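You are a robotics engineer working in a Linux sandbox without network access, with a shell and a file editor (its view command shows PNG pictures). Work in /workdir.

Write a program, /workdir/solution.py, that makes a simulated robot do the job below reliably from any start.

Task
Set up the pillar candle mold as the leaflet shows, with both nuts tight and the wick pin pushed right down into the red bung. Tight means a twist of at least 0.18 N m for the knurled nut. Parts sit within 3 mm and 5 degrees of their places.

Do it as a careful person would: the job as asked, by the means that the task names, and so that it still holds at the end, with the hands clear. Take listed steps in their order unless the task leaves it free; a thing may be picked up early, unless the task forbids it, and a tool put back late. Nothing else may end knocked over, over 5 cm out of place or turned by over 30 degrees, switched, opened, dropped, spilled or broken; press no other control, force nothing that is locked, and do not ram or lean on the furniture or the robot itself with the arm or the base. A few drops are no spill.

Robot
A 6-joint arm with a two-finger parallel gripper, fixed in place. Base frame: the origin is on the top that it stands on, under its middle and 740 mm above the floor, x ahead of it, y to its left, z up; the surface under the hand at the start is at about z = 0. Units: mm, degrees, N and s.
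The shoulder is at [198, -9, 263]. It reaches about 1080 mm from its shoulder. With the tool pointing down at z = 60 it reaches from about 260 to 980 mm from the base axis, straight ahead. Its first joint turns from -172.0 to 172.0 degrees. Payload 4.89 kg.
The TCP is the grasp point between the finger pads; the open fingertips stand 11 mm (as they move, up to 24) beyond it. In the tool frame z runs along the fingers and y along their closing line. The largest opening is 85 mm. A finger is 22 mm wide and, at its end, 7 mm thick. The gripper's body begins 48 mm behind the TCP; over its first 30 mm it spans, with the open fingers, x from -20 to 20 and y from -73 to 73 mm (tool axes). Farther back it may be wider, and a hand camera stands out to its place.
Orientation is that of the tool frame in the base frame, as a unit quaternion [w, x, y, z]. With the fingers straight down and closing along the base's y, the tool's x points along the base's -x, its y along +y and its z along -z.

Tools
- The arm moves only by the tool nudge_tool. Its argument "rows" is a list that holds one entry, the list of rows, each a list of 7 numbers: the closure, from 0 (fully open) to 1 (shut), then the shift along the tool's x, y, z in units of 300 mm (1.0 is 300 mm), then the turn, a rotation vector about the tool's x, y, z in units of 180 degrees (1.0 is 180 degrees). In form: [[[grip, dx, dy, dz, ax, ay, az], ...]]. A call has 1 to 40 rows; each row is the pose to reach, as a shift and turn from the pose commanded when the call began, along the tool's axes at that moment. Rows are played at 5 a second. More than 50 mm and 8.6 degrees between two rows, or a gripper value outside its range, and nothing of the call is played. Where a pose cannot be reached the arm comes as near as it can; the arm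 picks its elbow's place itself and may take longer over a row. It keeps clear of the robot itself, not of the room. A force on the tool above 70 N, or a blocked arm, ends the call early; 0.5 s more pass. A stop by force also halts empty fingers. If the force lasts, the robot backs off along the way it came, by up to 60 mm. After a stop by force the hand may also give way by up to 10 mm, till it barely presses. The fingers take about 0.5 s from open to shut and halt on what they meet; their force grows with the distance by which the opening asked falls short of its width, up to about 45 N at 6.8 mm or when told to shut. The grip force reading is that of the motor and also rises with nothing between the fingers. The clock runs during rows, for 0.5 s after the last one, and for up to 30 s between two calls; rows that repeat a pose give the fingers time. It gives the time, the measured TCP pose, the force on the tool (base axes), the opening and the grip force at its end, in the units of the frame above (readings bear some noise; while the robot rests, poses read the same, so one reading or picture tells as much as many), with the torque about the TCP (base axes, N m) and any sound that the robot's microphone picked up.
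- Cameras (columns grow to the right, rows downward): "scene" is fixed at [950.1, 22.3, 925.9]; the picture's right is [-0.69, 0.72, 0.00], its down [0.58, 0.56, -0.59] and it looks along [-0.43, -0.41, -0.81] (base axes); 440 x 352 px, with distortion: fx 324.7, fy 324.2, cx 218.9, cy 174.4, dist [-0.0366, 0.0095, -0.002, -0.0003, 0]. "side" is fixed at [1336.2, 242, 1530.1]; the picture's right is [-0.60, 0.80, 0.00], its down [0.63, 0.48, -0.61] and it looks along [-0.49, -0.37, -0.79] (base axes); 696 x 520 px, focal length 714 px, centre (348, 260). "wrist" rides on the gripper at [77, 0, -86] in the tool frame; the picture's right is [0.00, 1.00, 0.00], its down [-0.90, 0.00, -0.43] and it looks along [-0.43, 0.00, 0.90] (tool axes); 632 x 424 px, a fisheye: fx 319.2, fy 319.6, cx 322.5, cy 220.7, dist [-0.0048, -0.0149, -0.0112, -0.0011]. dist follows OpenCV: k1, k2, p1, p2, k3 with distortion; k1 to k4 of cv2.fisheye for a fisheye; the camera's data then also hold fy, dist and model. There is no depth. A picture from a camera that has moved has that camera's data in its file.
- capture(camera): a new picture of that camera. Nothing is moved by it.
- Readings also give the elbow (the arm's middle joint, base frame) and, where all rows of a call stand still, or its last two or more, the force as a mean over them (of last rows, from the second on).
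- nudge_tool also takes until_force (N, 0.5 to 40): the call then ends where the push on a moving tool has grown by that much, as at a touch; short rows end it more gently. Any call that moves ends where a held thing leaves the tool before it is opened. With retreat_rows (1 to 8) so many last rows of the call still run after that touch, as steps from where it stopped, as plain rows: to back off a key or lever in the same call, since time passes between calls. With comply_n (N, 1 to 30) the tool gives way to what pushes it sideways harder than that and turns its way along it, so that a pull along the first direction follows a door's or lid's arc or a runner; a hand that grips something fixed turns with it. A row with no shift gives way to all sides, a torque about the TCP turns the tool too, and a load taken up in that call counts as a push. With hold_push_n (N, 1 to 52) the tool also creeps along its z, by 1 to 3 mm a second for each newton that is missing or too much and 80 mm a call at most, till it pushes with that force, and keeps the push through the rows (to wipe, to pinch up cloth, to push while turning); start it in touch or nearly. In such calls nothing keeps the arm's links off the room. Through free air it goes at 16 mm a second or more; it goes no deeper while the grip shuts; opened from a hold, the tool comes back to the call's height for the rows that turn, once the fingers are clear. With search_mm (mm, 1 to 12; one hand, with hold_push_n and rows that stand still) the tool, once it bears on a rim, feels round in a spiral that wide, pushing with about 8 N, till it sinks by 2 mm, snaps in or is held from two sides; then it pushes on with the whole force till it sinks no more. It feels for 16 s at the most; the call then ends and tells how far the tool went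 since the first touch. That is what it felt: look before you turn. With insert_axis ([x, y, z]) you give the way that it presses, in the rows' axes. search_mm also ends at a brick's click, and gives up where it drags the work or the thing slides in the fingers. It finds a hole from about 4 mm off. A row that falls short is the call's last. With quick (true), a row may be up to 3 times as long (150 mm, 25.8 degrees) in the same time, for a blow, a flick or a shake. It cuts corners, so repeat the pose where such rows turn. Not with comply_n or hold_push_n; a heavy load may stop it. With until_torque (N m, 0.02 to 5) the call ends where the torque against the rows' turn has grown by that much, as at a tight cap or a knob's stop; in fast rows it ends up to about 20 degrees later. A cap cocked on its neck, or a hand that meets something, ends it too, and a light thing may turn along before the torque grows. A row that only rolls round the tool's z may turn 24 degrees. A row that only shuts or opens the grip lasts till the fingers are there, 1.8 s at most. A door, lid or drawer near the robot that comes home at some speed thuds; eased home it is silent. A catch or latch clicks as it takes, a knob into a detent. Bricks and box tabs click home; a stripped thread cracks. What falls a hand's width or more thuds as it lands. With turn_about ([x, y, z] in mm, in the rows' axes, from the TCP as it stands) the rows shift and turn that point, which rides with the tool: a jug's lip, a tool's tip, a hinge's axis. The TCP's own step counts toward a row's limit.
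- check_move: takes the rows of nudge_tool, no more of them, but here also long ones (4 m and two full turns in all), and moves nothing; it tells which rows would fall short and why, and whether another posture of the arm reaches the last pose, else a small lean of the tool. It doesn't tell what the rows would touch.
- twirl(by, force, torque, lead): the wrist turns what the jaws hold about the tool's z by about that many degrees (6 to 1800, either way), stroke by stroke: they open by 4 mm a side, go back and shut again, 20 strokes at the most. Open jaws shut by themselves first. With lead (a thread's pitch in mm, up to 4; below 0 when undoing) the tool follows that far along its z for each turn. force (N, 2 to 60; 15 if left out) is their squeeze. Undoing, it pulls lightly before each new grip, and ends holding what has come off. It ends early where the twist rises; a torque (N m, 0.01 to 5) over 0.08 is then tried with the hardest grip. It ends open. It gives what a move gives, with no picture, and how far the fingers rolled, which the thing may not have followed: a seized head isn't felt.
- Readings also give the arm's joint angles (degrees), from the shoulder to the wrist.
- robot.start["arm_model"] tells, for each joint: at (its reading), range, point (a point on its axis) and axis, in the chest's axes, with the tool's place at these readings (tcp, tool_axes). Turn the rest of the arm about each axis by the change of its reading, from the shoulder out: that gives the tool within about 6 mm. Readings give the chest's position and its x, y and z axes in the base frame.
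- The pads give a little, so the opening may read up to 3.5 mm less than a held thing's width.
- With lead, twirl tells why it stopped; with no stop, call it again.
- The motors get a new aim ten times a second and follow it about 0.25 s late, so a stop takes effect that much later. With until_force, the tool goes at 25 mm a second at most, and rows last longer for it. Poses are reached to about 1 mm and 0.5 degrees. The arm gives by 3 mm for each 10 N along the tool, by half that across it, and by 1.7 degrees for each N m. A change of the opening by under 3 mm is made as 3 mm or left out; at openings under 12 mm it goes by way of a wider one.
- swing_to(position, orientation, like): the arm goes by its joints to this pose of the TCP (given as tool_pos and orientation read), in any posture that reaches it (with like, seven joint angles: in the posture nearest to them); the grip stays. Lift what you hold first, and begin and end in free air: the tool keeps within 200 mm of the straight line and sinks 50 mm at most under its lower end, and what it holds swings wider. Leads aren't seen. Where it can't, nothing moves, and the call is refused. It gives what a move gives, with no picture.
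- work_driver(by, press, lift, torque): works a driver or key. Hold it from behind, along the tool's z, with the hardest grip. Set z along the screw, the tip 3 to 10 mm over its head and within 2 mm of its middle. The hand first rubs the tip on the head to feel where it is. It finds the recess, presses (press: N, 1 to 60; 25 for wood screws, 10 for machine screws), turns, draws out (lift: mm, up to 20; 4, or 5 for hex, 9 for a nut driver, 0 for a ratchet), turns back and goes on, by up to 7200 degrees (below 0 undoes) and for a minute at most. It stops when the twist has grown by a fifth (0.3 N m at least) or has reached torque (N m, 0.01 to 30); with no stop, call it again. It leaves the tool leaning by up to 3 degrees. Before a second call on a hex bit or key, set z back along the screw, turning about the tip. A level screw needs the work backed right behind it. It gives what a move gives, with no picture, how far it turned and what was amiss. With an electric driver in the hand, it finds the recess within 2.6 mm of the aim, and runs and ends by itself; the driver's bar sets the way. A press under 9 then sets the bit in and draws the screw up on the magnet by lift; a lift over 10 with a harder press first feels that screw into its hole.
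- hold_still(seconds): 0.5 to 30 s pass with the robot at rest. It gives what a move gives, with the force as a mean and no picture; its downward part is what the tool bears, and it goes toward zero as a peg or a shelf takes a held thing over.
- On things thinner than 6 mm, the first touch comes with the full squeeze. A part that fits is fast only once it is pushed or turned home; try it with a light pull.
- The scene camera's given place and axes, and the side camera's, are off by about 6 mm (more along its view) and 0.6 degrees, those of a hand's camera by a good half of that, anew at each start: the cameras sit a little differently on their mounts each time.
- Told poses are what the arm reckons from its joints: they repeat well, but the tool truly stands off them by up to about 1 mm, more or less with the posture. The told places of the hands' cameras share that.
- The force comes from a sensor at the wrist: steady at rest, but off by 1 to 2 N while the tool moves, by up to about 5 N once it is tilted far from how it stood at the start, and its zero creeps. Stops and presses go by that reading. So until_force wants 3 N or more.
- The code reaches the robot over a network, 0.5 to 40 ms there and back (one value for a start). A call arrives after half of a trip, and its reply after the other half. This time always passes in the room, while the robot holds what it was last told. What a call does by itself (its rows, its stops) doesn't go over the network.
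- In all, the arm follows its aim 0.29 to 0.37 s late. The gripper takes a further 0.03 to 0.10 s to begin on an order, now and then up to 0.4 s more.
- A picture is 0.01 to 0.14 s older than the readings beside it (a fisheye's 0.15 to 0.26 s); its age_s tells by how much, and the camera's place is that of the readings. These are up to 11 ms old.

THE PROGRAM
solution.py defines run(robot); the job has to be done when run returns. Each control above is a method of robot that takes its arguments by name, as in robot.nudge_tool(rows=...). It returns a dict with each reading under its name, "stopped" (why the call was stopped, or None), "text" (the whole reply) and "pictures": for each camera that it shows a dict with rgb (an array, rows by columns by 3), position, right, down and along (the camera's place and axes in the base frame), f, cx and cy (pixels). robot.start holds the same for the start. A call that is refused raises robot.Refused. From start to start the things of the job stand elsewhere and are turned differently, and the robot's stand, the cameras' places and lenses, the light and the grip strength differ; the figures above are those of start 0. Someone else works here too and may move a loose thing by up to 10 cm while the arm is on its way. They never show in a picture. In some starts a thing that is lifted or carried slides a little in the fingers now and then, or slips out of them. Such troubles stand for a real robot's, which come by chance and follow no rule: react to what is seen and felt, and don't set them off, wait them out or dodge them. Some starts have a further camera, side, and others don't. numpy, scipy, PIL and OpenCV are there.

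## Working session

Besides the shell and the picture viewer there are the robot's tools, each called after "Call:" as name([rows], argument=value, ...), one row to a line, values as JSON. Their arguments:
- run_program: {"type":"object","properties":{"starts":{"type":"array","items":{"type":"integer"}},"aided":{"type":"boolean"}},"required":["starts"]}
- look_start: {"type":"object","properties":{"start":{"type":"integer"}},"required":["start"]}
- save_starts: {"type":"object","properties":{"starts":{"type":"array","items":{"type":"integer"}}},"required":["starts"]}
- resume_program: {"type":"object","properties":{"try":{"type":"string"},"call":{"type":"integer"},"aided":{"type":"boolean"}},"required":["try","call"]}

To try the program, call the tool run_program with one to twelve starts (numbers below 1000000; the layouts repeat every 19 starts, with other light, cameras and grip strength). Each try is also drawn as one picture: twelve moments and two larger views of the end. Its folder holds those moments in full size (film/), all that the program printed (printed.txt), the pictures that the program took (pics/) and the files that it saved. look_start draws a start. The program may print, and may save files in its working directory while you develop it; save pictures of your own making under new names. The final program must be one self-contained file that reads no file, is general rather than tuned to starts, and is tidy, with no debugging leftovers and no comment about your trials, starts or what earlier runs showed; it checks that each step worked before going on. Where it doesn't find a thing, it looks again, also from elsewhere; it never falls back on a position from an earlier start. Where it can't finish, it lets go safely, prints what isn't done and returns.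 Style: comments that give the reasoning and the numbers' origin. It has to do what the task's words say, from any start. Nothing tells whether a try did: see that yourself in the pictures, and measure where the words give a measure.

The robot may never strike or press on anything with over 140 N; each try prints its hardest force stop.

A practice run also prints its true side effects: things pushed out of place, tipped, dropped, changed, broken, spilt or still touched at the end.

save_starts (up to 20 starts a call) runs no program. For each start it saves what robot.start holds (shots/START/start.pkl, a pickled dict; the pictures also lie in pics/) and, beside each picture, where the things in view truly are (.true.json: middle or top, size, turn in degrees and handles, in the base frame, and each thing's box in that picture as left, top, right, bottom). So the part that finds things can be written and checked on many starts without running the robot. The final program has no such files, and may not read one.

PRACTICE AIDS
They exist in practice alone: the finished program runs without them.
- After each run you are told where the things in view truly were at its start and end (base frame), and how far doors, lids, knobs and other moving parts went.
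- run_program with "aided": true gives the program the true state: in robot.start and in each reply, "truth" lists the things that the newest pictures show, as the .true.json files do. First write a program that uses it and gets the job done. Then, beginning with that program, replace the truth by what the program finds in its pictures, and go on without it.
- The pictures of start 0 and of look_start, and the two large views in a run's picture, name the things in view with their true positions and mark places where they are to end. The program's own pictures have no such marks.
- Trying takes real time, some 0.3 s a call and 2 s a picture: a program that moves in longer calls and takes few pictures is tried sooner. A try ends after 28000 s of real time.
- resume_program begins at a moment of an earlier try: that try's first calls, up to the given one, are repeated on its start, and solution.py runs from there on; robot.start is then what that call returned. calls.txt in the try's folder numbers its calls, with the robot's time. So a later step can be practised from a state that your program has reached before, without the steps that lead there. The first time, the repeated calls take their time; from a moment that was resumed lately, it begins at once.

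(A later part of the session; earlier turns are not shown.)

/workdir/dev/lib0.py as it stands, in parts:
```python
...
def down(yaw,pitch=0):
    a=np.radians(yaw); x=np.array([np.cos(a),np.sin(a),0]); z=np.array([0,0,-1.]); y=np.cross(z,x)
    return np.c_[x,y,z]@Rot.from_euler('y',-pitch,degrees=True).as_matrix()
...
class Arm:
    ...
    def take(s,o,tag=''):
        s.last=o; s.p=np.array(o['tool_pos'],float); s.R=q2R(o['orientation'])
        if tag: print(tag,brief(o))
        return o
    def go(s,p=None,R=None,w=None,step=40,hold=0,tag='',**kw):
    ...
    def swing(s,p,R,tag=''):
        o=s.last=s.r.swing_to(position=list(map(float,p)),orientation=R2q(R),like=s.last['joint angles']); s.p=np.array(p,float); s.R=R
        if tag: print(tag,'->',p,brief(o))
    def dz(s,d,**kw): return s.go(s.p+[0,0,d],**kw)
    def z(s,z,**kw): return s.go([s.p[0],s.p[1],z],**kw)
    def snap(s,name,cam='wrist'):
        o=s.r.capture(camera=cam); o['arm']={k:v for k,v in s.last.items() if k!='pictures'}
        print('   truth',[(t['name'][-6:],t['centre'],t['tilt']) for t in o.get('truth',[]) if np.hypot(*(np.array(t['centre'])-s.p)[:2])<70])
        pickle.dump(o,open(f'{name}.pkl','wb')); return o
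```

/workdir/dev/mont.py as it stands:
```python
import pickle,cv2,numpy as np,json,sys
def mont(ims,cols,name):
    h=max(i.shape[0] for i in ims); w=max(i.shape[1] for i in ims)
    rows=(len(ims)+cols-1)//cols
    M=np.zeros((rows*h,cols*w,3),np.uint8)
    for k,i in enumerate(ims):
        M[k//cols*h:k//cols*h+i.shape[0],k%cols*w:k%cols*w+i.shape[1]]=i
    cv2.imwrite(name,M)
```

```bash
cd /workdir; cat runs/006*/printed.txt | sed "s/('e bung.*('mp bar/('mp bar/"; tail -2 runs/006*/calls.txt
```

```text
swing -> [483, -285, 110] t: 123.2 | p: [482.4, -284.9, 110.3] | q: [-0.001, -0.001, 1.0, 0.0] | ft_force: [0.3, -0.2, 0.4] | T: [0.02, 0.05, 0.0] | grip_width: 50.4 | grasp_force: 0.2
   truth [('ed nut', [483.0, -285.0, 8.0], 0)]
down -> [ 483.  -285.    28.5] t: 127.1 | p: [482.5, -284.8, 29.1] | q: [-0.001, -0.001, 1.0, 0.0] | ft_force: [0.3, -0.1, 0.6] | T: [-0.01, 0.05, -0.01] | grip_width: 50.4 | grasp_force: 0.1
   truth [('ed nut', [483.0, -285.0, 8.0], 0)]
shut -> [ 483.  -285.    28.5] t: 128.8 | p: [482.5, -284.8, 29.2] | q: [-0.001, -0.001, 1.0, 0.0] | ft_force: [0.3, 0.0, 0.5] | mean force: [0.24, -0.11, 0.44] | T: [0.01, 0.05, -0.01] | grip_width: 25.9 | grasp_force: 35.2
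lift -> [ 483.  -285.    53.5] t: 130.2 | p: [482.6, -285.4, 53.6] | q: [-0.001, -0.001, 1.0, 0.0] | ft_force: [0.6, -0.2, -0.5] | T: [0.02, 0.09, -0.01] | grip_width: 25.9 | grasp_force: 35.0
   truth [('ed nut', [483.0, -285.0, 33.0], 0)]
in -> [ 656. -335.  176.] t: 135.8 | p: [656.0, -335.0, 176.4] | q: [-0.001, -0.001, 1.0, 0.0] | ft_force: [0.3, -0.2, 0.3] | mean force: [0.4, -0.08, -0.09] | T: [0.03, 0.05, 0.0] | grip_width: 25.9 | grasp_force: 35.0
   truth [('mp bar', [600.0, -335.0, 121.0], 0), ('ed nut', [657.0, -335.0, 155.0], 0)]
seat -> [ 656. -335.  150.] t: 138.0 | p: [656.1, -335.2, 168.1] | q: [-0.001, -0.001, 1.0, 0.0] | ft_force: [-0.5, 0.3, 0.3] | T: [0.05, 0.01, 0.0] | grip_width: 25.9 | grasp_force: 34.8 | stopped in row 8: touch; 
   truth [('mp bar', [600.0, -335.0, 121.0], 0), ('ed nut', [657.0, -335.0, 147.0], 0)]
push -> [ 656.  -335.   168.1] t: 140.0 | p: [656.0, -335.1, 168.0] | q: [-0.001, -0.001, 1.0, 0.0] | ft_force: [-1.3, 1.3, 4.5] | mean force: [-1.19, 1.05, 4.05] | T: [0.06, 0.07, 0.02] | grip_width: 25.9 | grasp_force: 35.0
twirl t: 181.0 | p: [656.1, -333.9, 160.0] | q: [0.004, 1.0, 0.0, 0.001] | ft_force: [0.4, 0.0, 0.1] | mean force: [0.4, -0.03, -0.22] | T: [-0.01, 0.05, -0.01] | grip_width: 39.2 | grasp_force: 0.0 | fingers rolled: 720.0 | strokes: 5
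['stopped', 'text', 't', 'tool_pos', 'orientation', 'ft_force', 'mean force', 'wrist_torque', 'grip_width', 'grasp_force', 'joint angles', 'elbow', 'chest position', 'chest axes', 'fingers rolled', 'strokes', 'truth', 'pictures'] [-40.5, 34.3, 0.0, 88.6, 123.2, 90.3, 139.6]
   truth [('mp bar', [600.0, -335.0, 121.0], 0), ('ed nut', [656.0, -334.0, 138.0], 0)]
twirl t: 229.8 | p: [656.4, -334.0, 158.0] | q: [0.001, 1.0, 0.0, -0.006] | ft_force: [0.2, -0.1, 0.2] | mean force: [0.29, -0.2, 0.21] | T: [0.01, 0.03, 0.0] | grip_width: 39.2 | grasp_force: 0.1 | fingers rolled: 720.0 | strokes: 5
['stopped', 'text', 't', 'tool_pos', 'orientation', 'ft_force', 'mean force', 'wrist_torque', 'grip_width', 'grasp_force', 'joint angles', 'elbow', 'chest position', 'chest axes', 'fingers rolled', 'strokes', 'truth', 'pictures'] [-40.4, 34.8, 0.0, 87.8, 122.1, 90.5, 139.7]
   truth [('mp bar', [600.0, -335.0, 121.0], 0), ('ed nut', [656.0, -334.0, 136.0], 0)]
twirl t: 279.1 | p: [656.5, -334.3, 156.0] | q: [-0.005, 1.0, 0.001, -0.007] | ft_force: [0.2, -0.2, 0.3] | mean force: [0.23, 0.03, 0.32] | T: [0.0, 0.03, 0.0] | grip_width: 39.2 | grasp_force: 0.0 | fingers rolled: 720.0 | strokes: 5
['stopped', 'text', 't', 'tool_pos', 'orientation', 'ft_force', 'mean force', 'wrist_torque', 'grip_width', 'grasp_force', 'joint angles', 'elbow', 'chest position', 'chest axes', 'fingers rolled', 'strokes', 'truth', 'pictures'] [-40.6, 35.1, 0.0, 87.5, 121.6, 90.0, 139.4]
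   truth [('mp bar', [600.0, -335.0, 121.0], 0), ('ed nut', [656.0, -334.0, 134.0], 0)]
twirl t: 328.5 | p: [656.8, -334.3, 154.7] | q: [-0.008, 1.0, 0.0, 0.001] | ft_force: [0.7, -0.1, 0.4] | mean force: [0.68, -0.03, 0.05] | T: [0.0, 0.09, 0.01] | grip_width: 39.2 | grasp_force: 0.1 | fingers rolled: 720.0 | strokes: 5
['stopped', 'text', 't', 'tool_pos', 'orientation', 'ft_force', 'mean force', 'wrist_torque', 'grip_width', 'grasp_force', 'joint angles', 'elbow', 'chest position', 'chest axes', 'fingers rolled', 'strokes', 'truth', 'pictures'] [-40.8, 35.0, 0.0, 88.0, 122.5, 89.2, 139.2]
   truth [('mp bar', [600.0, -334.0, 124.0], 6), ('ed nut', [656.0, -334.0, 132.0], 0)]
twirl t: 366.4 | p: [656.3, -333.9, 153.6] | q: [-0.005, 0.962, 0.272, 0.005] | ft_force: [0.1, 0.3, 0.0] | mean force: [0.14, 0.4, -0.05] | T: [-0.05, 0.01, -0.01] | grip_width: 39.2 | grasp_force: 0.1 | fingers rolled: 319.0 | strokes: 4 | stopped: the twist at the wrist rose to the torque asked for
['stopped', 'text', 't', 'tool_pos', 'orientation', 'ft_force', 'mean force', 'wrist_torque', 'grip_width', 'grasp_force', 'joint angles', 'elbow', 'chest position', 'chest axes', 'fingers rolled', 'strokes', 'truth', 'pictures'] [-40.9, 34.9, 0.0, 88.5, 123.2, 89.2, 107.5]
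   truth [('mp bar', [600.0, -334.0, 125.0], 9), ('ed nut', [656.0, -334.0, 131.0], 0)]
open -> [ 656.3 -333.9  153.6] t: 367.8 | p: [656.3, -333.9, 153.6] | q: [-0.005, 0.962, 0.272, 0.005] | ft_force: [0.1, 0.4, -0.2] | mean force: [0.15, 0.39, -0.02] | T: [-0.06, 0.01, -0.01] | grip_width: 45.1 | grasp_force: 0.1
   truth [('mp bar', [600.0, -334.0, 125.0], 9), ('ed nut', [656.0, -334.0, 131.0], 0)]
swing -> [339, -407, 110] t: 375.7 | p: [339.1, -407.0, 110.6] | q: [0.001, 0.002, 1.0, 0.0] | ft_force: [0.2, 0.0, 0.3] | T: [-0.01, 0.02, 0.01] | grip_width: 49.9 | grasp_force: 0.0
   truth [('ck pin', [401.0, -415.0, 73.0], 1), ('ed nut', [339.0, -407.0, 8.0], 0)]
down -> [ 339.  -407.    28.5] t: 379.6 | p: [338.9, -406.8, 29.2] | q: [0.001, 0.002, 1.0, 0.0] | ft_force: [0.6, 0.1, 0.6] | T: [-0.03, 0.07, 0.01] | grip_width: 49.9 | grasp_force: 0.1
   truth [('ck pin', [401.0, -415.0, 73.0], 1), ('ed nut', [339.0, -407.0, 8.0], 0)]
shut -> [ 339.  -407.    28.5] t: 381.7 | p: [338.9, -406.8, 29.2] | q: [0.001, 0.002, 1.0, 0.0] | ft_force: [0.5, -0.1, 0.6] | mean force: [0.58, 0.1, 0.71] | T: [0.0, 0.07, 0.01] | grip_width: 25.9 | grasp_force: 35.0
lift -> [ 339.  -407.    53.5] t: 383.1 | p: [338.9, -406.8, 53.9] | q: [0.001, 0.002, 1.0, 0.0] | ft_force: [0.1, -0.4, -0.6] | T: [0.03, 0.01, -0.01] | grip_width: 25.9 | grasp_force: 35.1
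   truth [('ck pin', [401.0, -415.0, 73.0], 1), ('ed nut', [340.0, -407.0, 33.0], 0)]
in -> [ 544. -335.  176.] t: 389.8 | p: [543.7, -335.5, 176.5] | q: [0.001, 0.002, 1.0, 0.0] | ft_force: [0.1, 0.4, 0.1] | mean force: [0.25, 0.26, -0.22] | T: [-0.07, 0.02, 0.02] | grip_width: 25.9 | grasp_force: 34.3
   truth [('mp bar', [600.0, -334.0, 125.0], 9), ('ed nut', [544.0, -335.0, 156.0], 0)]
seat -> [ 544. -335.  150.] t: 392.0 | p: [544.0, -335.5, 168.7] | q: [0.001, 0.002, 1.0, 0.0] | ft_force: [0.8, 0.0, 0.7] | T: [-0.02, 0.12, 0.02] | grip_width: 25.9 | grasp_force: 34.7 | stopped in row 8: touch; 
   truth [('mp bar', [600.0, -334.0, 125.0], 9), ('ed nut', [545.0, -335.0, 148.0], 0)]
push -> [ 544.  -335.   168.7] t: 394.0 | p: [544.0, -335.5, 168.6] | q: [0.001, 0.002, 1.0, 0.0] | ft_force: [0.1, 0.6, 3.0] | mean force: [0.12, 0.76, 3.79] | T: [-0.03, 0.12, 0.01] | grip_width: 25.9 | grasp_force: 35.1
twirl t: 459.5 | p: [543.2, -337.2, 174.6] | q: [0.004, 0.177, 0.984, 0.004] | ft_force: [0.5, -0.1, 0.3] | mean force: [0.42, -0.06, 0.14] | T: [-0.01, 0.06, 0.01] | grip_width: 0.0 | grasp_force: 36.3 | heard: thud | fingers rolled: 920.0 | strokes: 6 | stopped: the grip shut on nothing
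['stopped', 'text', 't', 'tool_pos', 'orientation', 'ft_force', 'mean force', 'wrist_torque', 'grip_width', 'grasp_force', 'joint angles', 'elbow', 'chest position', 'chest axes', 'heard', 'fingers rolled', 'strokes', 'truth', 'pictures'] [-48.3, 22.4, 0.0, 105.2, 127.9, 89.4, -27.9]
   truth [('mp bar', [600.0, -334.0, 125.0], 9)]
open -> [ 543.2 -337.2  174.6] t: 461.1 | p: [543.1, -337.2, 174.6] | q: [0.004, 0.177, 0.984, 0.004] | ft_force: [0.4, 0.0, 0.2] | mean force: [0.44, -0.08, 0.14] | T: [-0.03, 0.05, 0.01] | grip_width: 44.8 | grasp_force: 0.1
   truth [('mp bar', [600.0, -334.0, 125.0], 9)]
   truth [('ck pin', [401.0, -415.0, 73.0], 1)]
down -> [ 401. -415.  145.] t: 469.2 | p: [401.0, -415.4, 144.8] | q: [-0.002, 0.002, 1.0, 0.0] | ft_force: [0.4, 0.5, 0.5] | T: [-0.09, 0.05, -0.01] | grip_width: 40.0 | grasp_force: 0.0
   truth [('ck pin', [401.0, -415.0, 73.0], 1)]
shut -> [ 401. -415.  145.] t: 470.6 | p: [401.0, -415.4, 145.0] | q: [-0.002, 0.002, 1.0, 0.0] | ft_force: [0.4, 0.4, 1.3] | mean force: [0.42, 0.33, 1.11] | T: [-0.06, 0.05, 0.0] | grip_width: 16.0 | grasp_force: 30.1
lift -> [ 401. -415.  190.] t: 472.5 | p: [400.9, -414.9, 190.1] | q: [-0.002, 0.002, 1.0, 0.0] | ft_force: [0.4, 0.2, -0.5] | T: [-0.05, 0.07, -0.02] | grip_width: 16.0 | grasp_force: 29.5
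   truth [('ck pin', [400.0, -414.0, 118.0], 1)]
   truth [('mp bar', [600.0, -334.0, 125.0], 9), ('ck pin', [599.0, -334.0, 203.0], 1), ('ed nut', [656.0, -334.0, 131.0], 0)]
bar -> [ 600. -335.  240.] t: 479.2 | p: [600.5, -335.0, 263.3] | q: [0.001, 0.002, 1.0, 0.0] | ft_force: [0.7, -0.5, -3.0] | T: [0.01, 0.09, 0.0] | grip_width: 16.0 | grasp_force: 29.9 | stopped in row 9: touch; 
   truth [('mp bar', [600.0, -334.0, 125.0], 9), ('ck pin', [601.0, -334.0, 192.0], 0), ('ed nut', [656.0, -334.0, 131.0], 0)]
in2 -> [ 600. -335.  175.] t: 480.3 | p: [600.7, -335.1, 262.3] | q: [0.001, 0.002, 1.0, 0.0] | ft_force: [0.6, -0.4, -2.5] | T: [-0.03, 0.05, 0.01] | grip_width: 16.0 | grasp_force: 30.6 | stopped in row 1: touch; 
   truth [('mp bar', [600.0, -334.0, 125.0], 9), ('ck pin', [601.0, -335.0, 191.0], 0), ('ed nut', [656.0, -334.0, 131.0], 0)]
bung -> [ 600. -335.  140.] t: 481.4 | p: [600.8, -334.8, 260.9] | q: [0.001, 0.002, 1.0, 0.0] | ft_force: [0.7, -0.1, -2.9] | T: [-0.03, 0.07, 0.0] | grip_width: 16.0 | grasp_force: 30.1 | stopped in row 3: touch; 
   truth [('mp bar', [600.0, -334.0, 125.0], 9), ('ck pin', [601.0, -335.0, 189.0], 1), ('ed nut', [656.0, -334.0, 131.0], 0)]
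push 8 -> [ 600.  -335.   260.9] t: 483.9 | p: [600.8, -335.3, 256.5] | q: [0.002, 0.002, 1.0, 0.001] | ft_force: [0.6, 0.4, 7.3] | mean force: [0.8, 0.46, 5.66] | T: [0.12, 0.12, 0.03] | grip_width: 16.0 | grasp_force: 29.9
   truth [('mp bar', [600.0, -334.0, 125.0], 9), ('ck pin', [601.0, -335.0, 185.0], 1), ('ed nut', [656.0, -334.0, 131.0], 0)]
push 14 -> [ 600.8 -335.3  256.5] t: 486.4 | p: [600.4, -335.1, 243.0] | q: [0.002, 0.002, 1.0, 0.0] | ft_force: [0.5, 0.4, 6.8] | mean force: [0.24, 0.75, 6.62] | T: [0.02, 0.12, 0.0] | grip_width: 16.0 | grasp_force: 29.8
   truth [('mp bar', [600.0, -334.0, 125.0], 9), ('ck pin', [600.0, -334.0, 171.0], 1), ('ed nut', [656.0, -334.0, 131.0], 0)]
push 20 -> [ 600.4 -335.1  243. ] t: 488.8 | p: [600.8, -335.4, 218.8] | q: [0.004, 0.002, 1.0, 0.001] | ft_force: [1.4, 1.0, 6.3] | mean force: [0.45, 0.85, 6.6] | T: [0.09, 0.01, 0.01] | grip_width: 16.0 | grasp_force: 30.3
   truth [('mp bar', [600.0, -334.0, 125.0], 9), ('ck pin', [600.0, -334.0, 147.0], 1), ('ed nut', [656.0, -334.0, 131.0], 0)]
push 26 -> [ 600.8 -335.4  218.8] t: 491.2 | p: [601.0, -334.7, 184.9] | q: [0.001, 0.002, 1.0, 0.002] | ft_force: [0.2, 2.3, 6.9] | mean force: [0.67, 1.55, 6.61] | T: [0.1, 0.18, 0.02] | grip_width: 16.0 | grasp_force: 30.6
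   truth [('mp bar', [600.0, -334.0, 125.0], 9), ('ck pin', [600.0, -334.0, 113.0], 2), ('ed nut', [656.0, -334.0, 131.0], 0)]
open -> [ 601.  -334.7  184.9] t: 493.1 | p: [601.1, -334.6, 184.7] | q: [0.001, 0.002, 1.0, 0.001] | ft_force: [0.5, -0.1, 0.6] | mean force: [0.5, 0.31, 0.57] | T: [0.0, 0.07, 0.01] | grip_width: 40.3 | grasp_force: 0.1
   truth [('mp bar', [600.0, -334.0, 125.0], 9), ('ck pin', [600.0, -334.0, 113.0], 2), ('ed nut', [656.0, -334.0, 131.0], 0)]
170 494.3 s nudge_tool
171 494.4 s capture
```

```bash
cd /workdir; python3 - <<'E'
import sys; sys.path.insert(0,'dev')
from mont import *; from geo import *
R='006_start0'
ns=['nut0_pre','nut0_held','nut0_over','nut0_done','nut1_done','pin_pre','pin_held','pin_over','pin_done']
mont([L(R,n)['rgb'][:,:,::-1] for n in ns],3,'tmp/b.png')
E
cat dev/lib0.py > solution.py; cat >> solution.py <<'E'
def run(robot):
    a=Arm(robot)
    B=np.array([600,-335.])
    def pick(name,xy,yaw,z,w0,w1,zt=210):
        a.z(max(a.p[2],230)); a.go([*xy,230],down(yaw),w=w0); a.swing([*xy,max(z+45,90)+20],down(yaw),tag='swing')
        a.z(z+45,hold=2); a.snap(name+'_pre')
        a.z(z,until_force=8,hold=1,tag='down'); a.snap(name+'_at')
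        a.go(w=w1,hold=2,tag='shut'); a.dz(25,step=10,hold=1,tag='lift'); a.snap(name+'_held'); a.z(zt)
    def tw(tag,**kw):
        o=robot.twirl(**kw); a.take(o,tag); a.g=1-o['grip_width']/85; print(o['joint angles']); a.snap(tag); return o
    for k,(xy,yaw,S) in enumerate([([483,-285],180,B+[56,0]),([339,-407],180,B-[56,0])]):
        pick(f'nut{k}',xy,yaw,28.5,50,0)
        for off in ([[0,0],[2,0],[0,-1.5],[-1,2.5]] if k==0 else [[0,0]]):
            a.z(185); a.go([*(S+off),210],down(180)); a.swing([*(S+off),190],down(180)); a.z(174,hold=2,tag='in')
            a.z(155,step=1.5,until_force=4,tag='seat'); a.snap(f'nut{k}_seat')
            a.go(hold=3,hold_push_n=8,search_mm=4,tag='search'); a.snap(f'nut{k}_search')
        if a.p[2]>164: return
        tw(f'run{k}',by=1800,force=15,torque=0.06,lead=1.0)
        a.go(w=45,hold=2,tag='open'); a.z(210,hold=2); a.snap(f'nut{k}_done')
E
```

```text
(no output)
```

View /workdir/tmp/b.png

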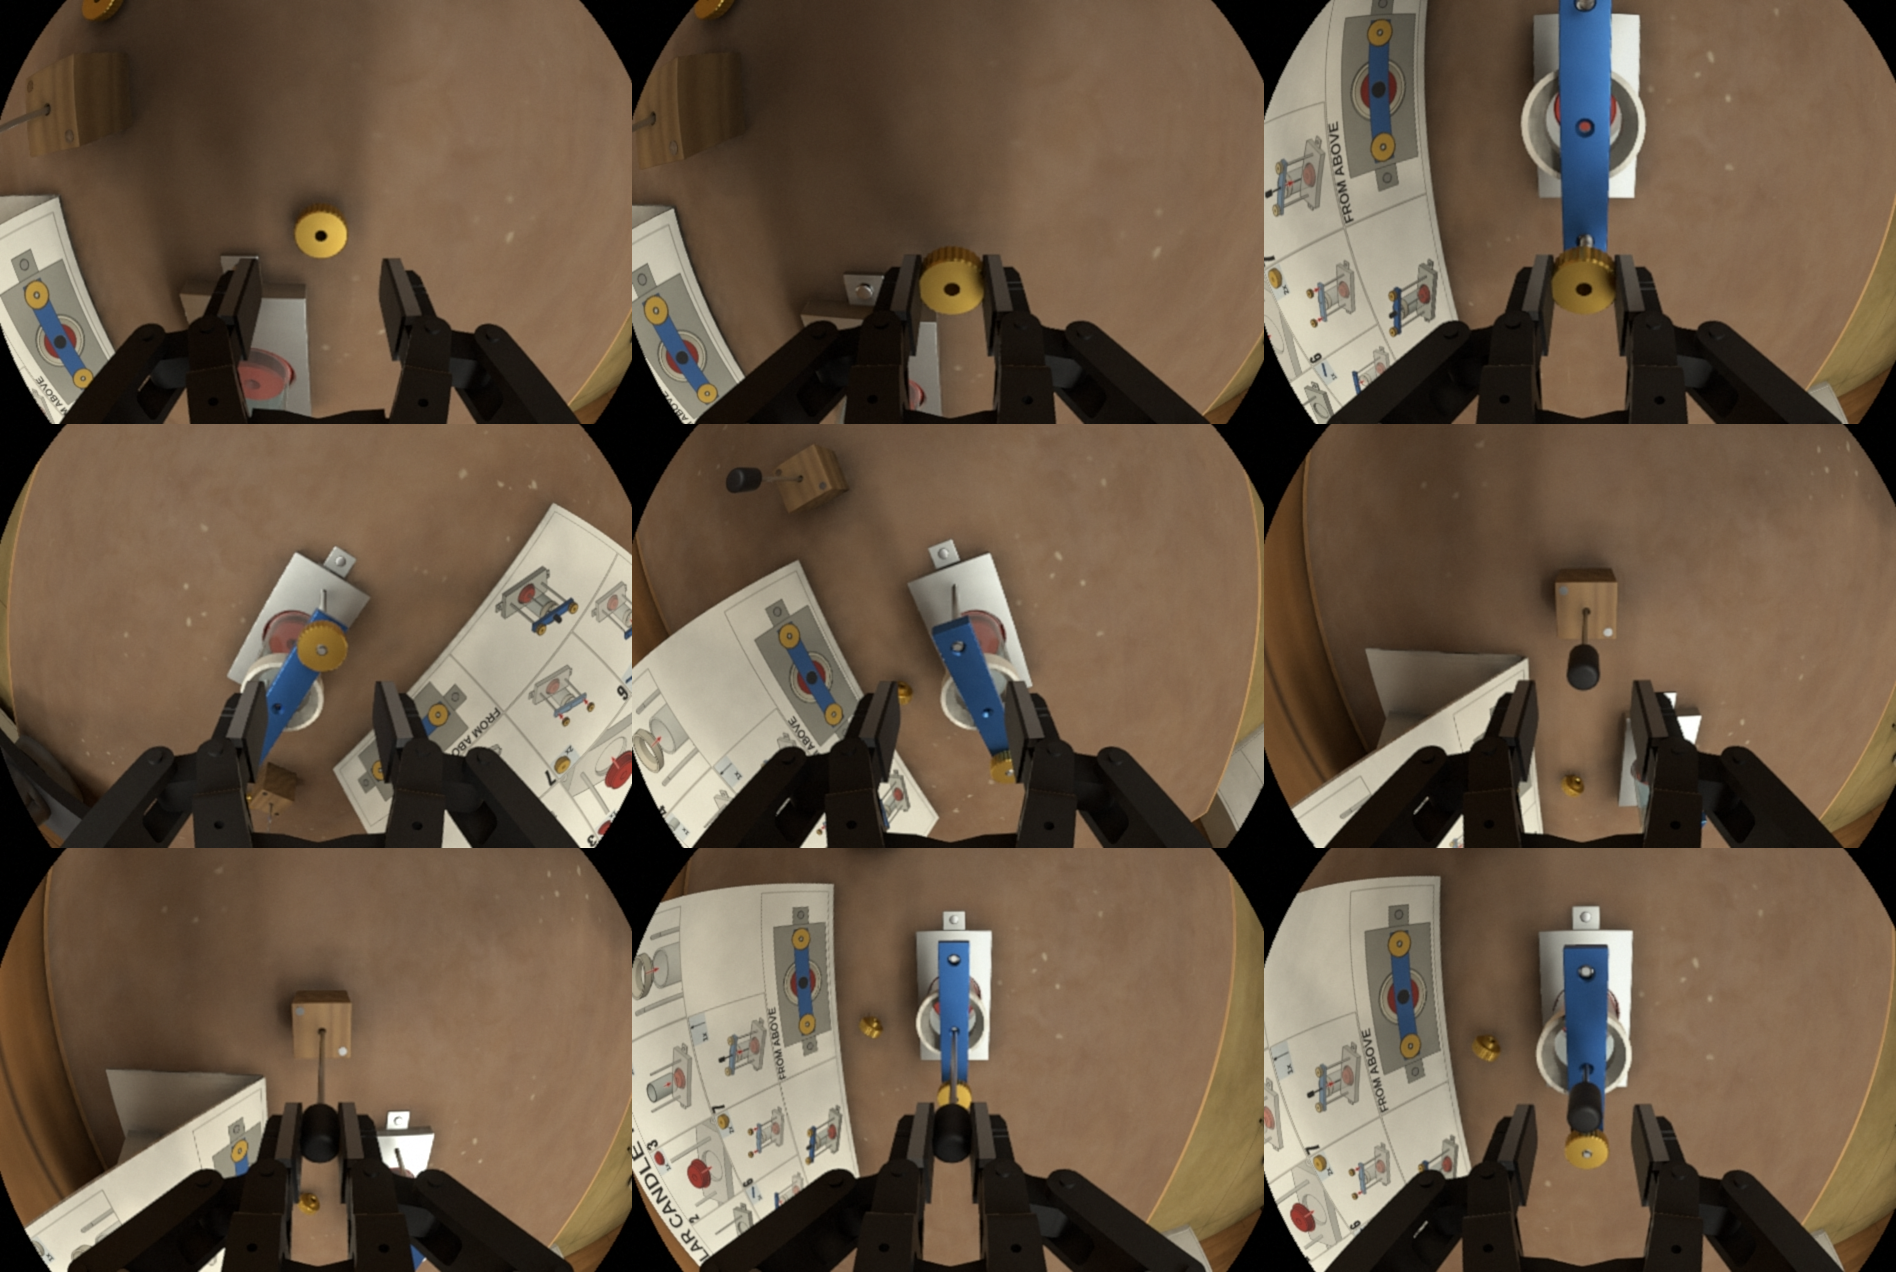

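Call:
resume_program(try="005_start0", call=88, aided=true)

```text
start 0: the program ran to its end; ended at 199 s after 43 calls; force stops 0; side effects: mold nut is still touched; picture: runs/007_start0/film.png
truly, at the start (base frame, mm): silicone bung middle [733.0, -241.0, 9.0], turned 62.0 degrees; clear mold tube middle [637.0, -203.0, 45.0], turned 74.0 degrees; pouring collar middle [787.0, -344.0, 11.0], turned -18.0 degrees; clamp bar middle [332.0, -263.0, 5.0], turned -173.0 degrees; wick pin middle [401.0, -415.0, 73.0], turned 180.0 degrees; knurled nut middle [483.0, -285.0, 8.0], turned 155.0 degrees; knurled nut middle [339.0, -407.0, 8.0], turned -27.0 degrees; short cream pillar candle middle [33.0, -652.0, 30.0], turned 165.0 degrees; tall cream pillar candle middle [-50.0, -674.0, 40.0], turned -171.0 degrees
truly, at the end (base frame, mm): silicone bung middle [600.0, -335.0, 17.0], turned 62.0 degrees; clear mold tube middle [600.0, -335.0, 57.0], turned 75.0 degrees; pouring collar middle [600.0, -336.0, 105.0], turned -17.0 degrees; clamp bar middle [600.0, -335.0, 121.0], turned 180.0 degrees; wick pin middle [401.0, -415.0, 73.0], turned 180.0 degrees; knurled nut middle [656.0, -334.0, 140.0], turned 132.0 degrees; knurled nut middle [339.0, -407.0, 8.0], turned -27.0 degrees; leaflet middle [666.0, -575.0, 133.0], turned 178.0 degrees
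ed pose is now the measured one
   truth [('e bung', [600.0, -335.0, 17.0], 0), ('d tube', [600.0, -335.0, 57.0], 0), ('collar', [600.0, -336.0, 105.0], 0), ('mp bar', [600.0, -335.0, 121.0], 0), ('ed nut', [656.0, -334.0, 140.0], 0)]
in -> [ 656.  -336.5  174. ] t: 158.5 | p: [655.4, -336.6, 174.6] | q: [-0.003, -0.001, 1.0, 0.0] | ft_force: [0.3, -0.3, 0.2] | mean force: [0.36, -0.29, 0.23] | T: [0.04, 0.04, 0.01] | grip_width: 0.0 | grasp_force: 36.5
seat -> [ 656.  -336.5  155. ] t: 159.8 | p: [655.4, -336.4, 171.8] | q: [-0.003, -0.001, 1.0, 0.0] | ft_force: [0.4, 0.2, 1.0] | T: [-0.04, 0.07, 0.0] | grip_width: 0.0 | grasp_force: 34.9 | stopped in row 4: touch; 
   truth [('e bung', [600.0, -335.0, 17.0], 0), ('d tube', [600.0, -335.0, 57.0], 0), ('collar', [600.0, -336.0, 105.0], 0), ('mp bar', [600.0, -335.0, 121.0], 0), ('ed nut', [656.0, -334.0, 140.0], 0)]
search -> [ 656.  -336.5  171.8] t: 177.0 | p: [651.9, -334.3, 171.5] | q: [0.001, -0.001, 1.0, -0.003] | ft_force: [0.0, -4.4, 7.3] | mean force: [-0.28, -2.36, 8.04] | T: [-0.01, 0.03, 0.02] | grip_width: 0.0 | grasp_force: 36.9 | the tool went since the first touch: [-3.4, 2.1, 0.0]
   truth [('e bung', [600.0, -335.0, 17.0], 0), ('d tube', [600.0, -335.0, 57.0], 0), ('collar', [600.0, -336.0, 105.0], 0), ('mp bar', [600.0, -335.0, 121.0], 0), ('ed nut', [656.0, -334.0, 140.0], 0)]
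in -> [ 655.  -332.5  174. ] t: 180.8 | p: [655.1, -332.5, 174.8] | q: [-0.001, -0.001, 1.0, 0.0] | ft_force: [0.4, 0.1, 0.5] | mean force: [0.44, 0.13, 0.36] | T: [-0.03, 0.05, 0.0] | grip_width: 0.0 | grasp_force: 36.5
seat -> [ 655.  -332.5  155. ] t: 182.1 | p: [655.4, -332.7, 171.9] | q: [-0.001, -0.001, 1.0, 0.0] | ft_force: [0.0, 0.3, 0.9] | T: [-0.04, 0.0, 0.01] | grip_width: 0.0 | grasp_force: 34.8 | stopped in row 4: touch; 
   truth [('e bung', [600.0, -335.0, 17.0], 0), ('d tube', [600.0, -335.0, 57.0], 0), ('collar', [600.0, -336.0, 105.0], 0), ('mp bar', [600.0, -335.0, 121.0], 0), ('ed nut', [656.0, -334.0, 140.0], 0)]
search -> [ 655.  -332.5  171.9] t: 199.3 | p: [652.4, -330.1, 171.7] | q: [-0.001, 0.0, 1.0, -0.003] | ft_force: [-1.9, -4.8, 8.0] | mean force: [-1.45, -3.27, 8.1] | T: [-0.06, 0.04, -0.01] | grip_width: 0.0 | grasp_force: 36.6 | the tool went since the first touch: [-2.9, 2.7, 0.0]
   truth [('e bung', [600.0, -335.0, 17.0], 0), ('d tube', [600.0, -335.0, 57.0], 0), ('collar', [600.0, -336.0, 105.0], 0), ('mp bar', [600.0, -335.0, 121.0], 0), ('ed nut', [656.0, -334.0, 140.0], 0)]
```

```bash
cd /workdir; cat runs/007*/printed.txt | sed "s/('e bung.*('mp bar/('mp bar/" | grep -v '^swing\|^down\|^lift'; tail -2 runs/007*/calls.txt
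```

```text
   truth [('ed nut', [483.0, -285.0, 8.0], 0)]
   truth [('ed nut', [483.0, -285.0, 8.0], 0)]
shut -> [ 483.  -285.    28.5] t: 128.8 | p: [482.4, -284.7, 28.8] | q: [-0.001, -0.001, 1.0, 0.0] | ft_force: [0.3, -0.1, 0.3] | mean force: [0.24, -0.27, 0.44] | T: [0.04, 0.06, -0.01] | grip_width: 25.9 | grasp_force: 45.0
   truth [('ed nut', [483.0, -285.0, 33.0], 0)]
in -> [ 656. -335.  174.] t: 136.3 | p: [656.2, -334.9, 174.4] | q: [-0.001, -0.001, 1.0, 0.0] | ft_force: [0.8, -0.2, -0.1] | mean force: [0.69, -0.38, -0.19] | T: [0.02, 0.11, 0.01] | grip_width: 25.9 | grasp_force: 44.8
seat -> [ 656. -335.  155.] t: 138.2 | p: [656.0, -334.5, 167.0] | q: [-0.001, -0.001, 1.0, 0.0] | ft_force: [0.4, 0.1, -0.6] | T: [-0.01, 0.09, 0.0] | grip_width: 25.9 | grasp_force: 44.7 | stopped in row 7: touch; 
   truth [('mp bar', [600.0, -335.0, 121.0], 0), ('ed nut', [656.0, -335.0, 146.0], 0)]
search -> [ 656. -335.  167.] t: 145.1 | p: [655.4, -334.1, 160.4] | q: [0.003, 0.004, 1.0, -0.002] | ft_force: [-0.2, 0.0, 0.8] | mean force: [0.06, 0.66, 6.88] | T: [-0.03, 0.03, 0.01] | grip_width: 25.9 | grasp_force: 45.3 | the tool went since the first touch: [-0.2, 0.1, -0.2] | stopped in row 4: it sank and bears again, or is held from two sides; the commanded pose is now the measured one
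   truth [('mp bar', [600.0, -335.0, 121.0], 0), ('ed nut', [656.0, -334.0, 140.0], 0)]
in -> [ 658. -335.  174.] t: 148.9 | p: [658.1, -334.9, 175.8] | q: [0.002, -0.001, 1.0, 0.001] | ft_force: [-0.5, 0.5, 3.9] | mean force: [-0.25, 0.51, 3.38] | T: [0.06, 0.07, 0.0] | grip_width: 25.9 | grasp_force: 45.0
seat -> [ 658. -335.  155.] t: 150.1 | p: [658.1, -334.8, 175.8] | q: [0.002, 0.0, 1.0, 0.001] | ft_force: [0.5, -0.3, 1.0] | T: [0.0, 0.04, 0.0] | grip_width: 25.9 | grasp_force: 45.2 | stopped in row 3: touch; 
   truth [('mp bar', [600.0, -335.0, 121.0], 0), ('ed nut', [659.0, -335.0, 148.0], 1)]
search -> [ 658.  -335.   175.8] t: 154.6 | p: [654.9, -334.1, 167.5] | q: [-0.003, -0.001, 1.0, 0.0] | ft_force: [0.2, 0.0, 1.6] | mean force: [-0.8, 0.5, 6.42] | T: [-0.03, 0.04, 0.02] | grip_width: 25.9 | grasp_force: 44.7 | the tool went since the first touch: [-3.2, 1.0, -8.5] | stopped in row 4: it sank and bears again, or is held from two sides; the commanded pose is now the measured one
   truth [('mp bar', [600.0, -335.0, 121.0], 0), ('ed nut', [656.0, -334.0, 140.0], 0)]
in -> [ 656.  -336.5  174. ] t: 158.5 | p: [655.4, -336.6, 174.6] | q: [-0.003, -0.001, 1.0, 0.0] | ft_force: [0.3, -0.3, 0.2] | mean force: [0.36, -0.29, 0.23] | T: [0.04, 0.04, 0.01] | grip_width: 0.0 | grasp_force: 36.5
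seat -> [ 656.  -336.5  155. ] t: 159.8 | p: [655.4, -336.4, 171.8] | q: [-0.003, -0.001, 1.0, 0.0] | ft_force: [0.4, 0.2, 1.0] | T: [-0.04, 0.07, 0.0] | grip_width: 0.0 | grasp_force: 34.9 | stopped in row 4: touch; 
   truth [('mp bar', [600.0, -335.0, 121.0], 0), ('ed nut', [656.0, -334.0, 140.0], 0)]
search -> [ 656.  -336.5  171.8] t: 177.0 | p: [651.9, -334.3, 171.5] | q: [0.001, -0.001, 1.0, -0.003] | ft_force: [0.0, -4.4, 7.3] | mean force: [-0.28, -2.36, 8.04] | T: [-0.01, 0.03, 0.02] | grip_width: 0.0 | grasp_force: 36.9 | the tool went since the first touch: [-3.4, 2.1, 0.0]
   truth [('mp bar', [600.0, -335.0, 121.0], 0), ('ed nut', [656.0, -334.0, 140.0], 0)]
in -> [ 655.  -332.5  174. ] t: 180.8 | p: [655.1, -332.5, 174.8] | q: [-0.001, -0.001, 1.0, 0.0] | ft_force: [0.4, 0.1, 0.5] | mean force: [0.44, 0.13, 0.36] | T: [-0.03, 0.05, 0.0] | grip_width: 0.0 | grasp_force: 36.5
seat -> [ 655.  -332.5  155. ] t: 182.1 | p: [655.4, -332.7, 171.9] | q: [-0.001, -0.001, 1.0, 0.0] | ft_force: [0.0, 0.3, 0.9] | T: [-0.04, 0.0, 0.01] | grip_width: 0.0 | grasp_force: 34.8 | stopped in row 4: touch; 
   truth [('mp bar', [600.0, -335.0, 121.0], 0), ('ed nut', [656.0, -334.0, 140.0], 0)]
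search -> [ 655.  -332.5  171.9] t: 199.3 | p: [652.4, -330.1, 171.7] | q: [-0.001, 0.0, 1.0, -0.003] | ft_force: [-1.9, -4.8, 8.0] | mean force: [-1.45, -3.27, 8.1] | T: [-0.06, 0.04, -0.01] | grip_width: 0.0 | grasp_force: 36.6 | the tool went since the first touch: [-2.9, 2.7, 0.0]
   truth [('mp bar', [600.0, -335.0, 121.0], 0), ('ed nut', [656.0, -334.0, 140.0], 0)]
130 199.3 s nudge_tool
131 199.4 s capture
```

```bash
cd /workdir; cat dev/lib0.py > solution.py; cat >> solution.py <<'E'
def run(robot):
    a=Arm(robot)
    B=np.array([600,-335.])
    def pick(name,xy,yaw,z,w0,w1,zt=210):
        a.z(max(a.p[2],230)); a.go([*xy,230],down(yaw),w=w0); a.swing([*xy,max(z+45,90)+20],down(yaw),tag='swing')
        a.z(z,until_force=8,hold=1,tag='down')
        a.go(w=w1,hold=2,tag='shut'); a.dz(25,step=10,hold=1,tag='lift'); a.z(zt)
    def tw(tag,**kw):
        o=robot.twirl(**kw); a.take(o,tag); a.g=1-o['grip_width']/85; print(o['joint angles']); a.snap(tag); return o
    def unroll(S):
        a.go(w=45,hold=2); a.z(200); j=a.last['joint angles']; 
        for _ in range(2):
            y=np.degrees(np.arctan2(a.R[1,0],a.R[0,0])); e=a.last['joint angles'][6]-(j[0]); a.go(R=down(y+np.clip(e,-150,150)))
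        a.go([*S,200]); a.swing([*S,195],down(180))
    Ss=[B+[56,0],B-[56,0]]
    for k,(xy,yaw,S) in enumerate([([483,-285],180,Ss[0]),([339,-407],180,Ss[1])]):
        pick(f'nut{k}',xy,yaw,28.5,50,0)
        a.go([*S,210],down(180)); a.z(174,hold=2,tag='in')
        a.z(155,step=1.5,until_force=4,tag='seat')
        a.go(hold=3,hold_push_n=8,search_mm=4,tag='search'); a.snap(f'nut{k}_search')
        if a.p[2]>164: return
        tw(f'run{k}',by=1800,force=15,torque=0.06,lead=1.0)
        if k==0: tw(f'run{k}b',by=220,force=15,torque=0.06,lead=1.0)
        else: tw(f'run{k}b',by=900,force=15,torque=0.12,lead=1.0)
        unroll(S); a.snap(f'nut{k}_done')
    for k in [0,1,0,1]:
        S=Ss[k]; a.go([*S,195]); a.z(155.5,until_force=6,tag='on')
        tw(f'tight{k}',by=500,force=20,torque=0.3,lead=1.0); unroll(S)
    a.z(230); a.go([401,-415,230],down(180),w=40); a.swing([401,-415,200],down(180)); a.z(180,hold=2); a.snap('pin_pre')
    a.z(148,until_force=8,hold=1,tag='down'); a.snap('pin_at'); a.go(w=0,hold=2,tag='shut'); a.dz(45,step=10,hold=1,tag='lift'); a.snap('pin_held')
    a.z(290); a.go([*B,290],hold=1); a.z(278,hold=2); a.snap('pin_over'); 
    a.z(240,step=2,until_force=4,tag='bar'); a.snap('pin_in'); a.z(175,until_force=10,tag='in2'); a.snap('pin_in2')
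    a.z(140,step=2,until_force=4,tag='bung'); a.snap('pin_in3')
    for F in [8,14,20,26]:
        a.go(hold=8,hold_push_n=F,tag=f'push {F}'); a.snap(f'pin_push{F}')
    a.go(w=40,hold=2,tag='open'); a.z(210,hold=2); a.snap('pin_done')
    a.go(w=0,hold=2); a.z(165,step=2,until_force=4,tag='top')
    for F in [15,30,45]:
        a.go(hold=8,hold_push_n=F,tag=f'push {F}'); a.snap(f'pin_top{F}')
    a.z(220,hold=2); a.snap('end')
E
```

```text
(no output)
```

Call:
resume_program(try="005_start0", call=88, aided=true)

```text
start 0: the program ran to its end; ended at 609 s after 127 calls; force stops 0; side effects: none; picture: runs/008_start0/film.png
truly, at the start (base frame, mm): silicone bung middle [733.0, -241.0, 9.0], turned 62.0 degrees; clear mold tube middle [637.0, -203.0, 45.0], turned 74.0 degrees; pouring collar middle [787.0, -344.0, 11.0], turned -18.0 degrees; clamp bar middle [332.0, -263.0, 5.0], turned -173.0 degrees; wick pin middle [401.0, -415.0, 73.0], turned 180.0 degrees; knurled nut middle [483.0, -285.0, 8.0], turned 155.0 degrees; knurled nut middle [339.0, -407.0, 8.0], turned -27.0 degrees; short cream pillar candle middle [33.0, -652.0, 30.0], turned 165.0 degrees; tall cream pillar candle middle [-50.0, -674.0, 40.0], turned -171.0 degrees
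truly, at the end (base frame, mm): silicone bung middle [600.0, -335.0, 17.0], turned 62.0 degrees; clear mold tube middle [600.0, -335.0, 57.0], turned 75.0 degrees; pouring collar middle [600.0, -335.0, 105.0], turned -17.0 degrees; clamp bar middle [599.0, -335.0, 121.0], turned 180.0 degrees; wick pin middle [600.0, -335.0, 81.0], turned 180.0 degrees; knurled nut middle [656.0, -334.0, 134.0], turned -41.0 degrees; knurled nut middle [544.0, -334.0, 134.0], turned -127.0 degrees; leaflet middle [666.0, -575.0, 133.0], turned 178.0 degrees
2. ] t: 593.1 | p: [600.3, -335.2, 152.0] | q: [0.002, -0.001, 1.0, 0.0] | ft_force: [0.8, -0.1, 0.5] | mean force: [0.63, 0.08, 0.43] | T: [0.0, 0.13, 0.0] | grip_width: 40.3 | grasp_force: 0.1
   truth [('e bung', [600.0, -335.0, 17.0], 0), ('d tube', [600.0, -335.0, 57.0], 0), ('collar', [600.0, -335.0, 105.0], 0), ('mp bar', [599.0, -335.0, 121.0], 0), ('ck pin', [600.0, -335.0, 81.0], 0), ('ed nut', [656.0, -334.0, 134.0], 0), ('ed nut', [544.0, -334.0, 134.0], 0)]
top -> [ 600.3 -335.   165. ] t: 599.9 | p: [600.2, -335.1, 172.0] | q: [0.002, -0.001, 1.0, 0.0] | ft_force: [0.7, -0.2, 1.1] | T: [0.0, 0.1, 0.01] | grip_width: 0.0 | grasp_force: 33.1 | stopped in row 17: touch; 
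push 15 -> [ 600.3 -335.   172. ] t: 602.3 | p: [600.3, -335.1, 171.8] | q: [0.002, -0.001, 1.0, 0.0] | ft_force: [-2.4, 2.6, 14.2] | mean force: [-2.4, 2.68, 13.65] | T: [0.05, 0.18, 0.03] | grip_width: 0.0 | grasp_force: 34.9
   truth [('e bung', [600.0, -335.0, 17.0], 0), ('d tube', [600.0, -335.0, 57.0], 0), ('collar', [600.0, -335.0, 105.0], 0), ('mp bar', [599.0, -335.0, 121.0], 0), ('ck pin', [600.0, -335.0, 81.0], 0), ('ed nut', [656.0, -334.0, 134.0], 0), ('ed nut', [544.0, -334.0, 134.0], 0)]
push 30 -> [ 600.3 -335.1  171.8] t: 604.7 | p: [600.2, -335.4, 171.8] | q: [0.002, -0.001, 1.0, -0.001] | ft_force: [-6.8, 6.0, 31.6] | mean force: [-5.78, 5.38, 28.5] | T: [0.13, 0.27, -0.02] | grip_width: 0.0 | grasp_force: 35.5
   truth [('e bung', [600.0, -335.0, 17.0], 0), ('d tube', [600.0, -335.0, 57.0], 0), ('collar', [600.0, -335.0, 105.0], 0), ('mp bar', [599.0, -335.0, 121.0], 0), ('ck pin', [600.0, -335.0, 81.0], 0), ('ed nut', [656.0, -334.0, 134.0], 0), ('ed nut', [544.0, -334.0, 134.0], 0)]
push 45 -> [ 600.2 -335.4  171.8] t: 607.2 | p: [600.0, -335.3, 171.7] | q: [0.003, 0.0, 1.0, -0.002] | ft_force: [-7.8, 7.2, 44.5] | mean force: [-7.18, 6.76, 43.4] | T: [0.15, 0.33, -0.01] | grip_width: 0.0 | grasp_force: 34.8
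   truth [('e bung', [600.0, -335.0, 17.0], 0), ('d tube', [600.0, -335.0, 57.0], 0), ('collar', [600.0, -335.0, 105.0], 0), ('mp bar', [599.0, -335.0, 121.0], 0), ('ck pin', [600.0, -335.0, 80.0], 0), ('ed nut', [656.0, -334.0, 134.0], 0), ('ed nut', [544.0, -334.0, 134.0], 0)]
   truth [('e bung', [600.0, -335.0, 17.0], 0), ('d tube', [600.0, -335.0, 57.0], 0), ('collar', [600.0, -335.0, 105.0], 0), ('mp bar', [599.0, -335.0, 121.0], 0), ('ck pin', [600.0, -335.0, 81.0], 0), ('ed nut', [656.0, -334.0, 134.0], 0), ('ed nut', [544.0, -334.0, 134.0], 0)]
```

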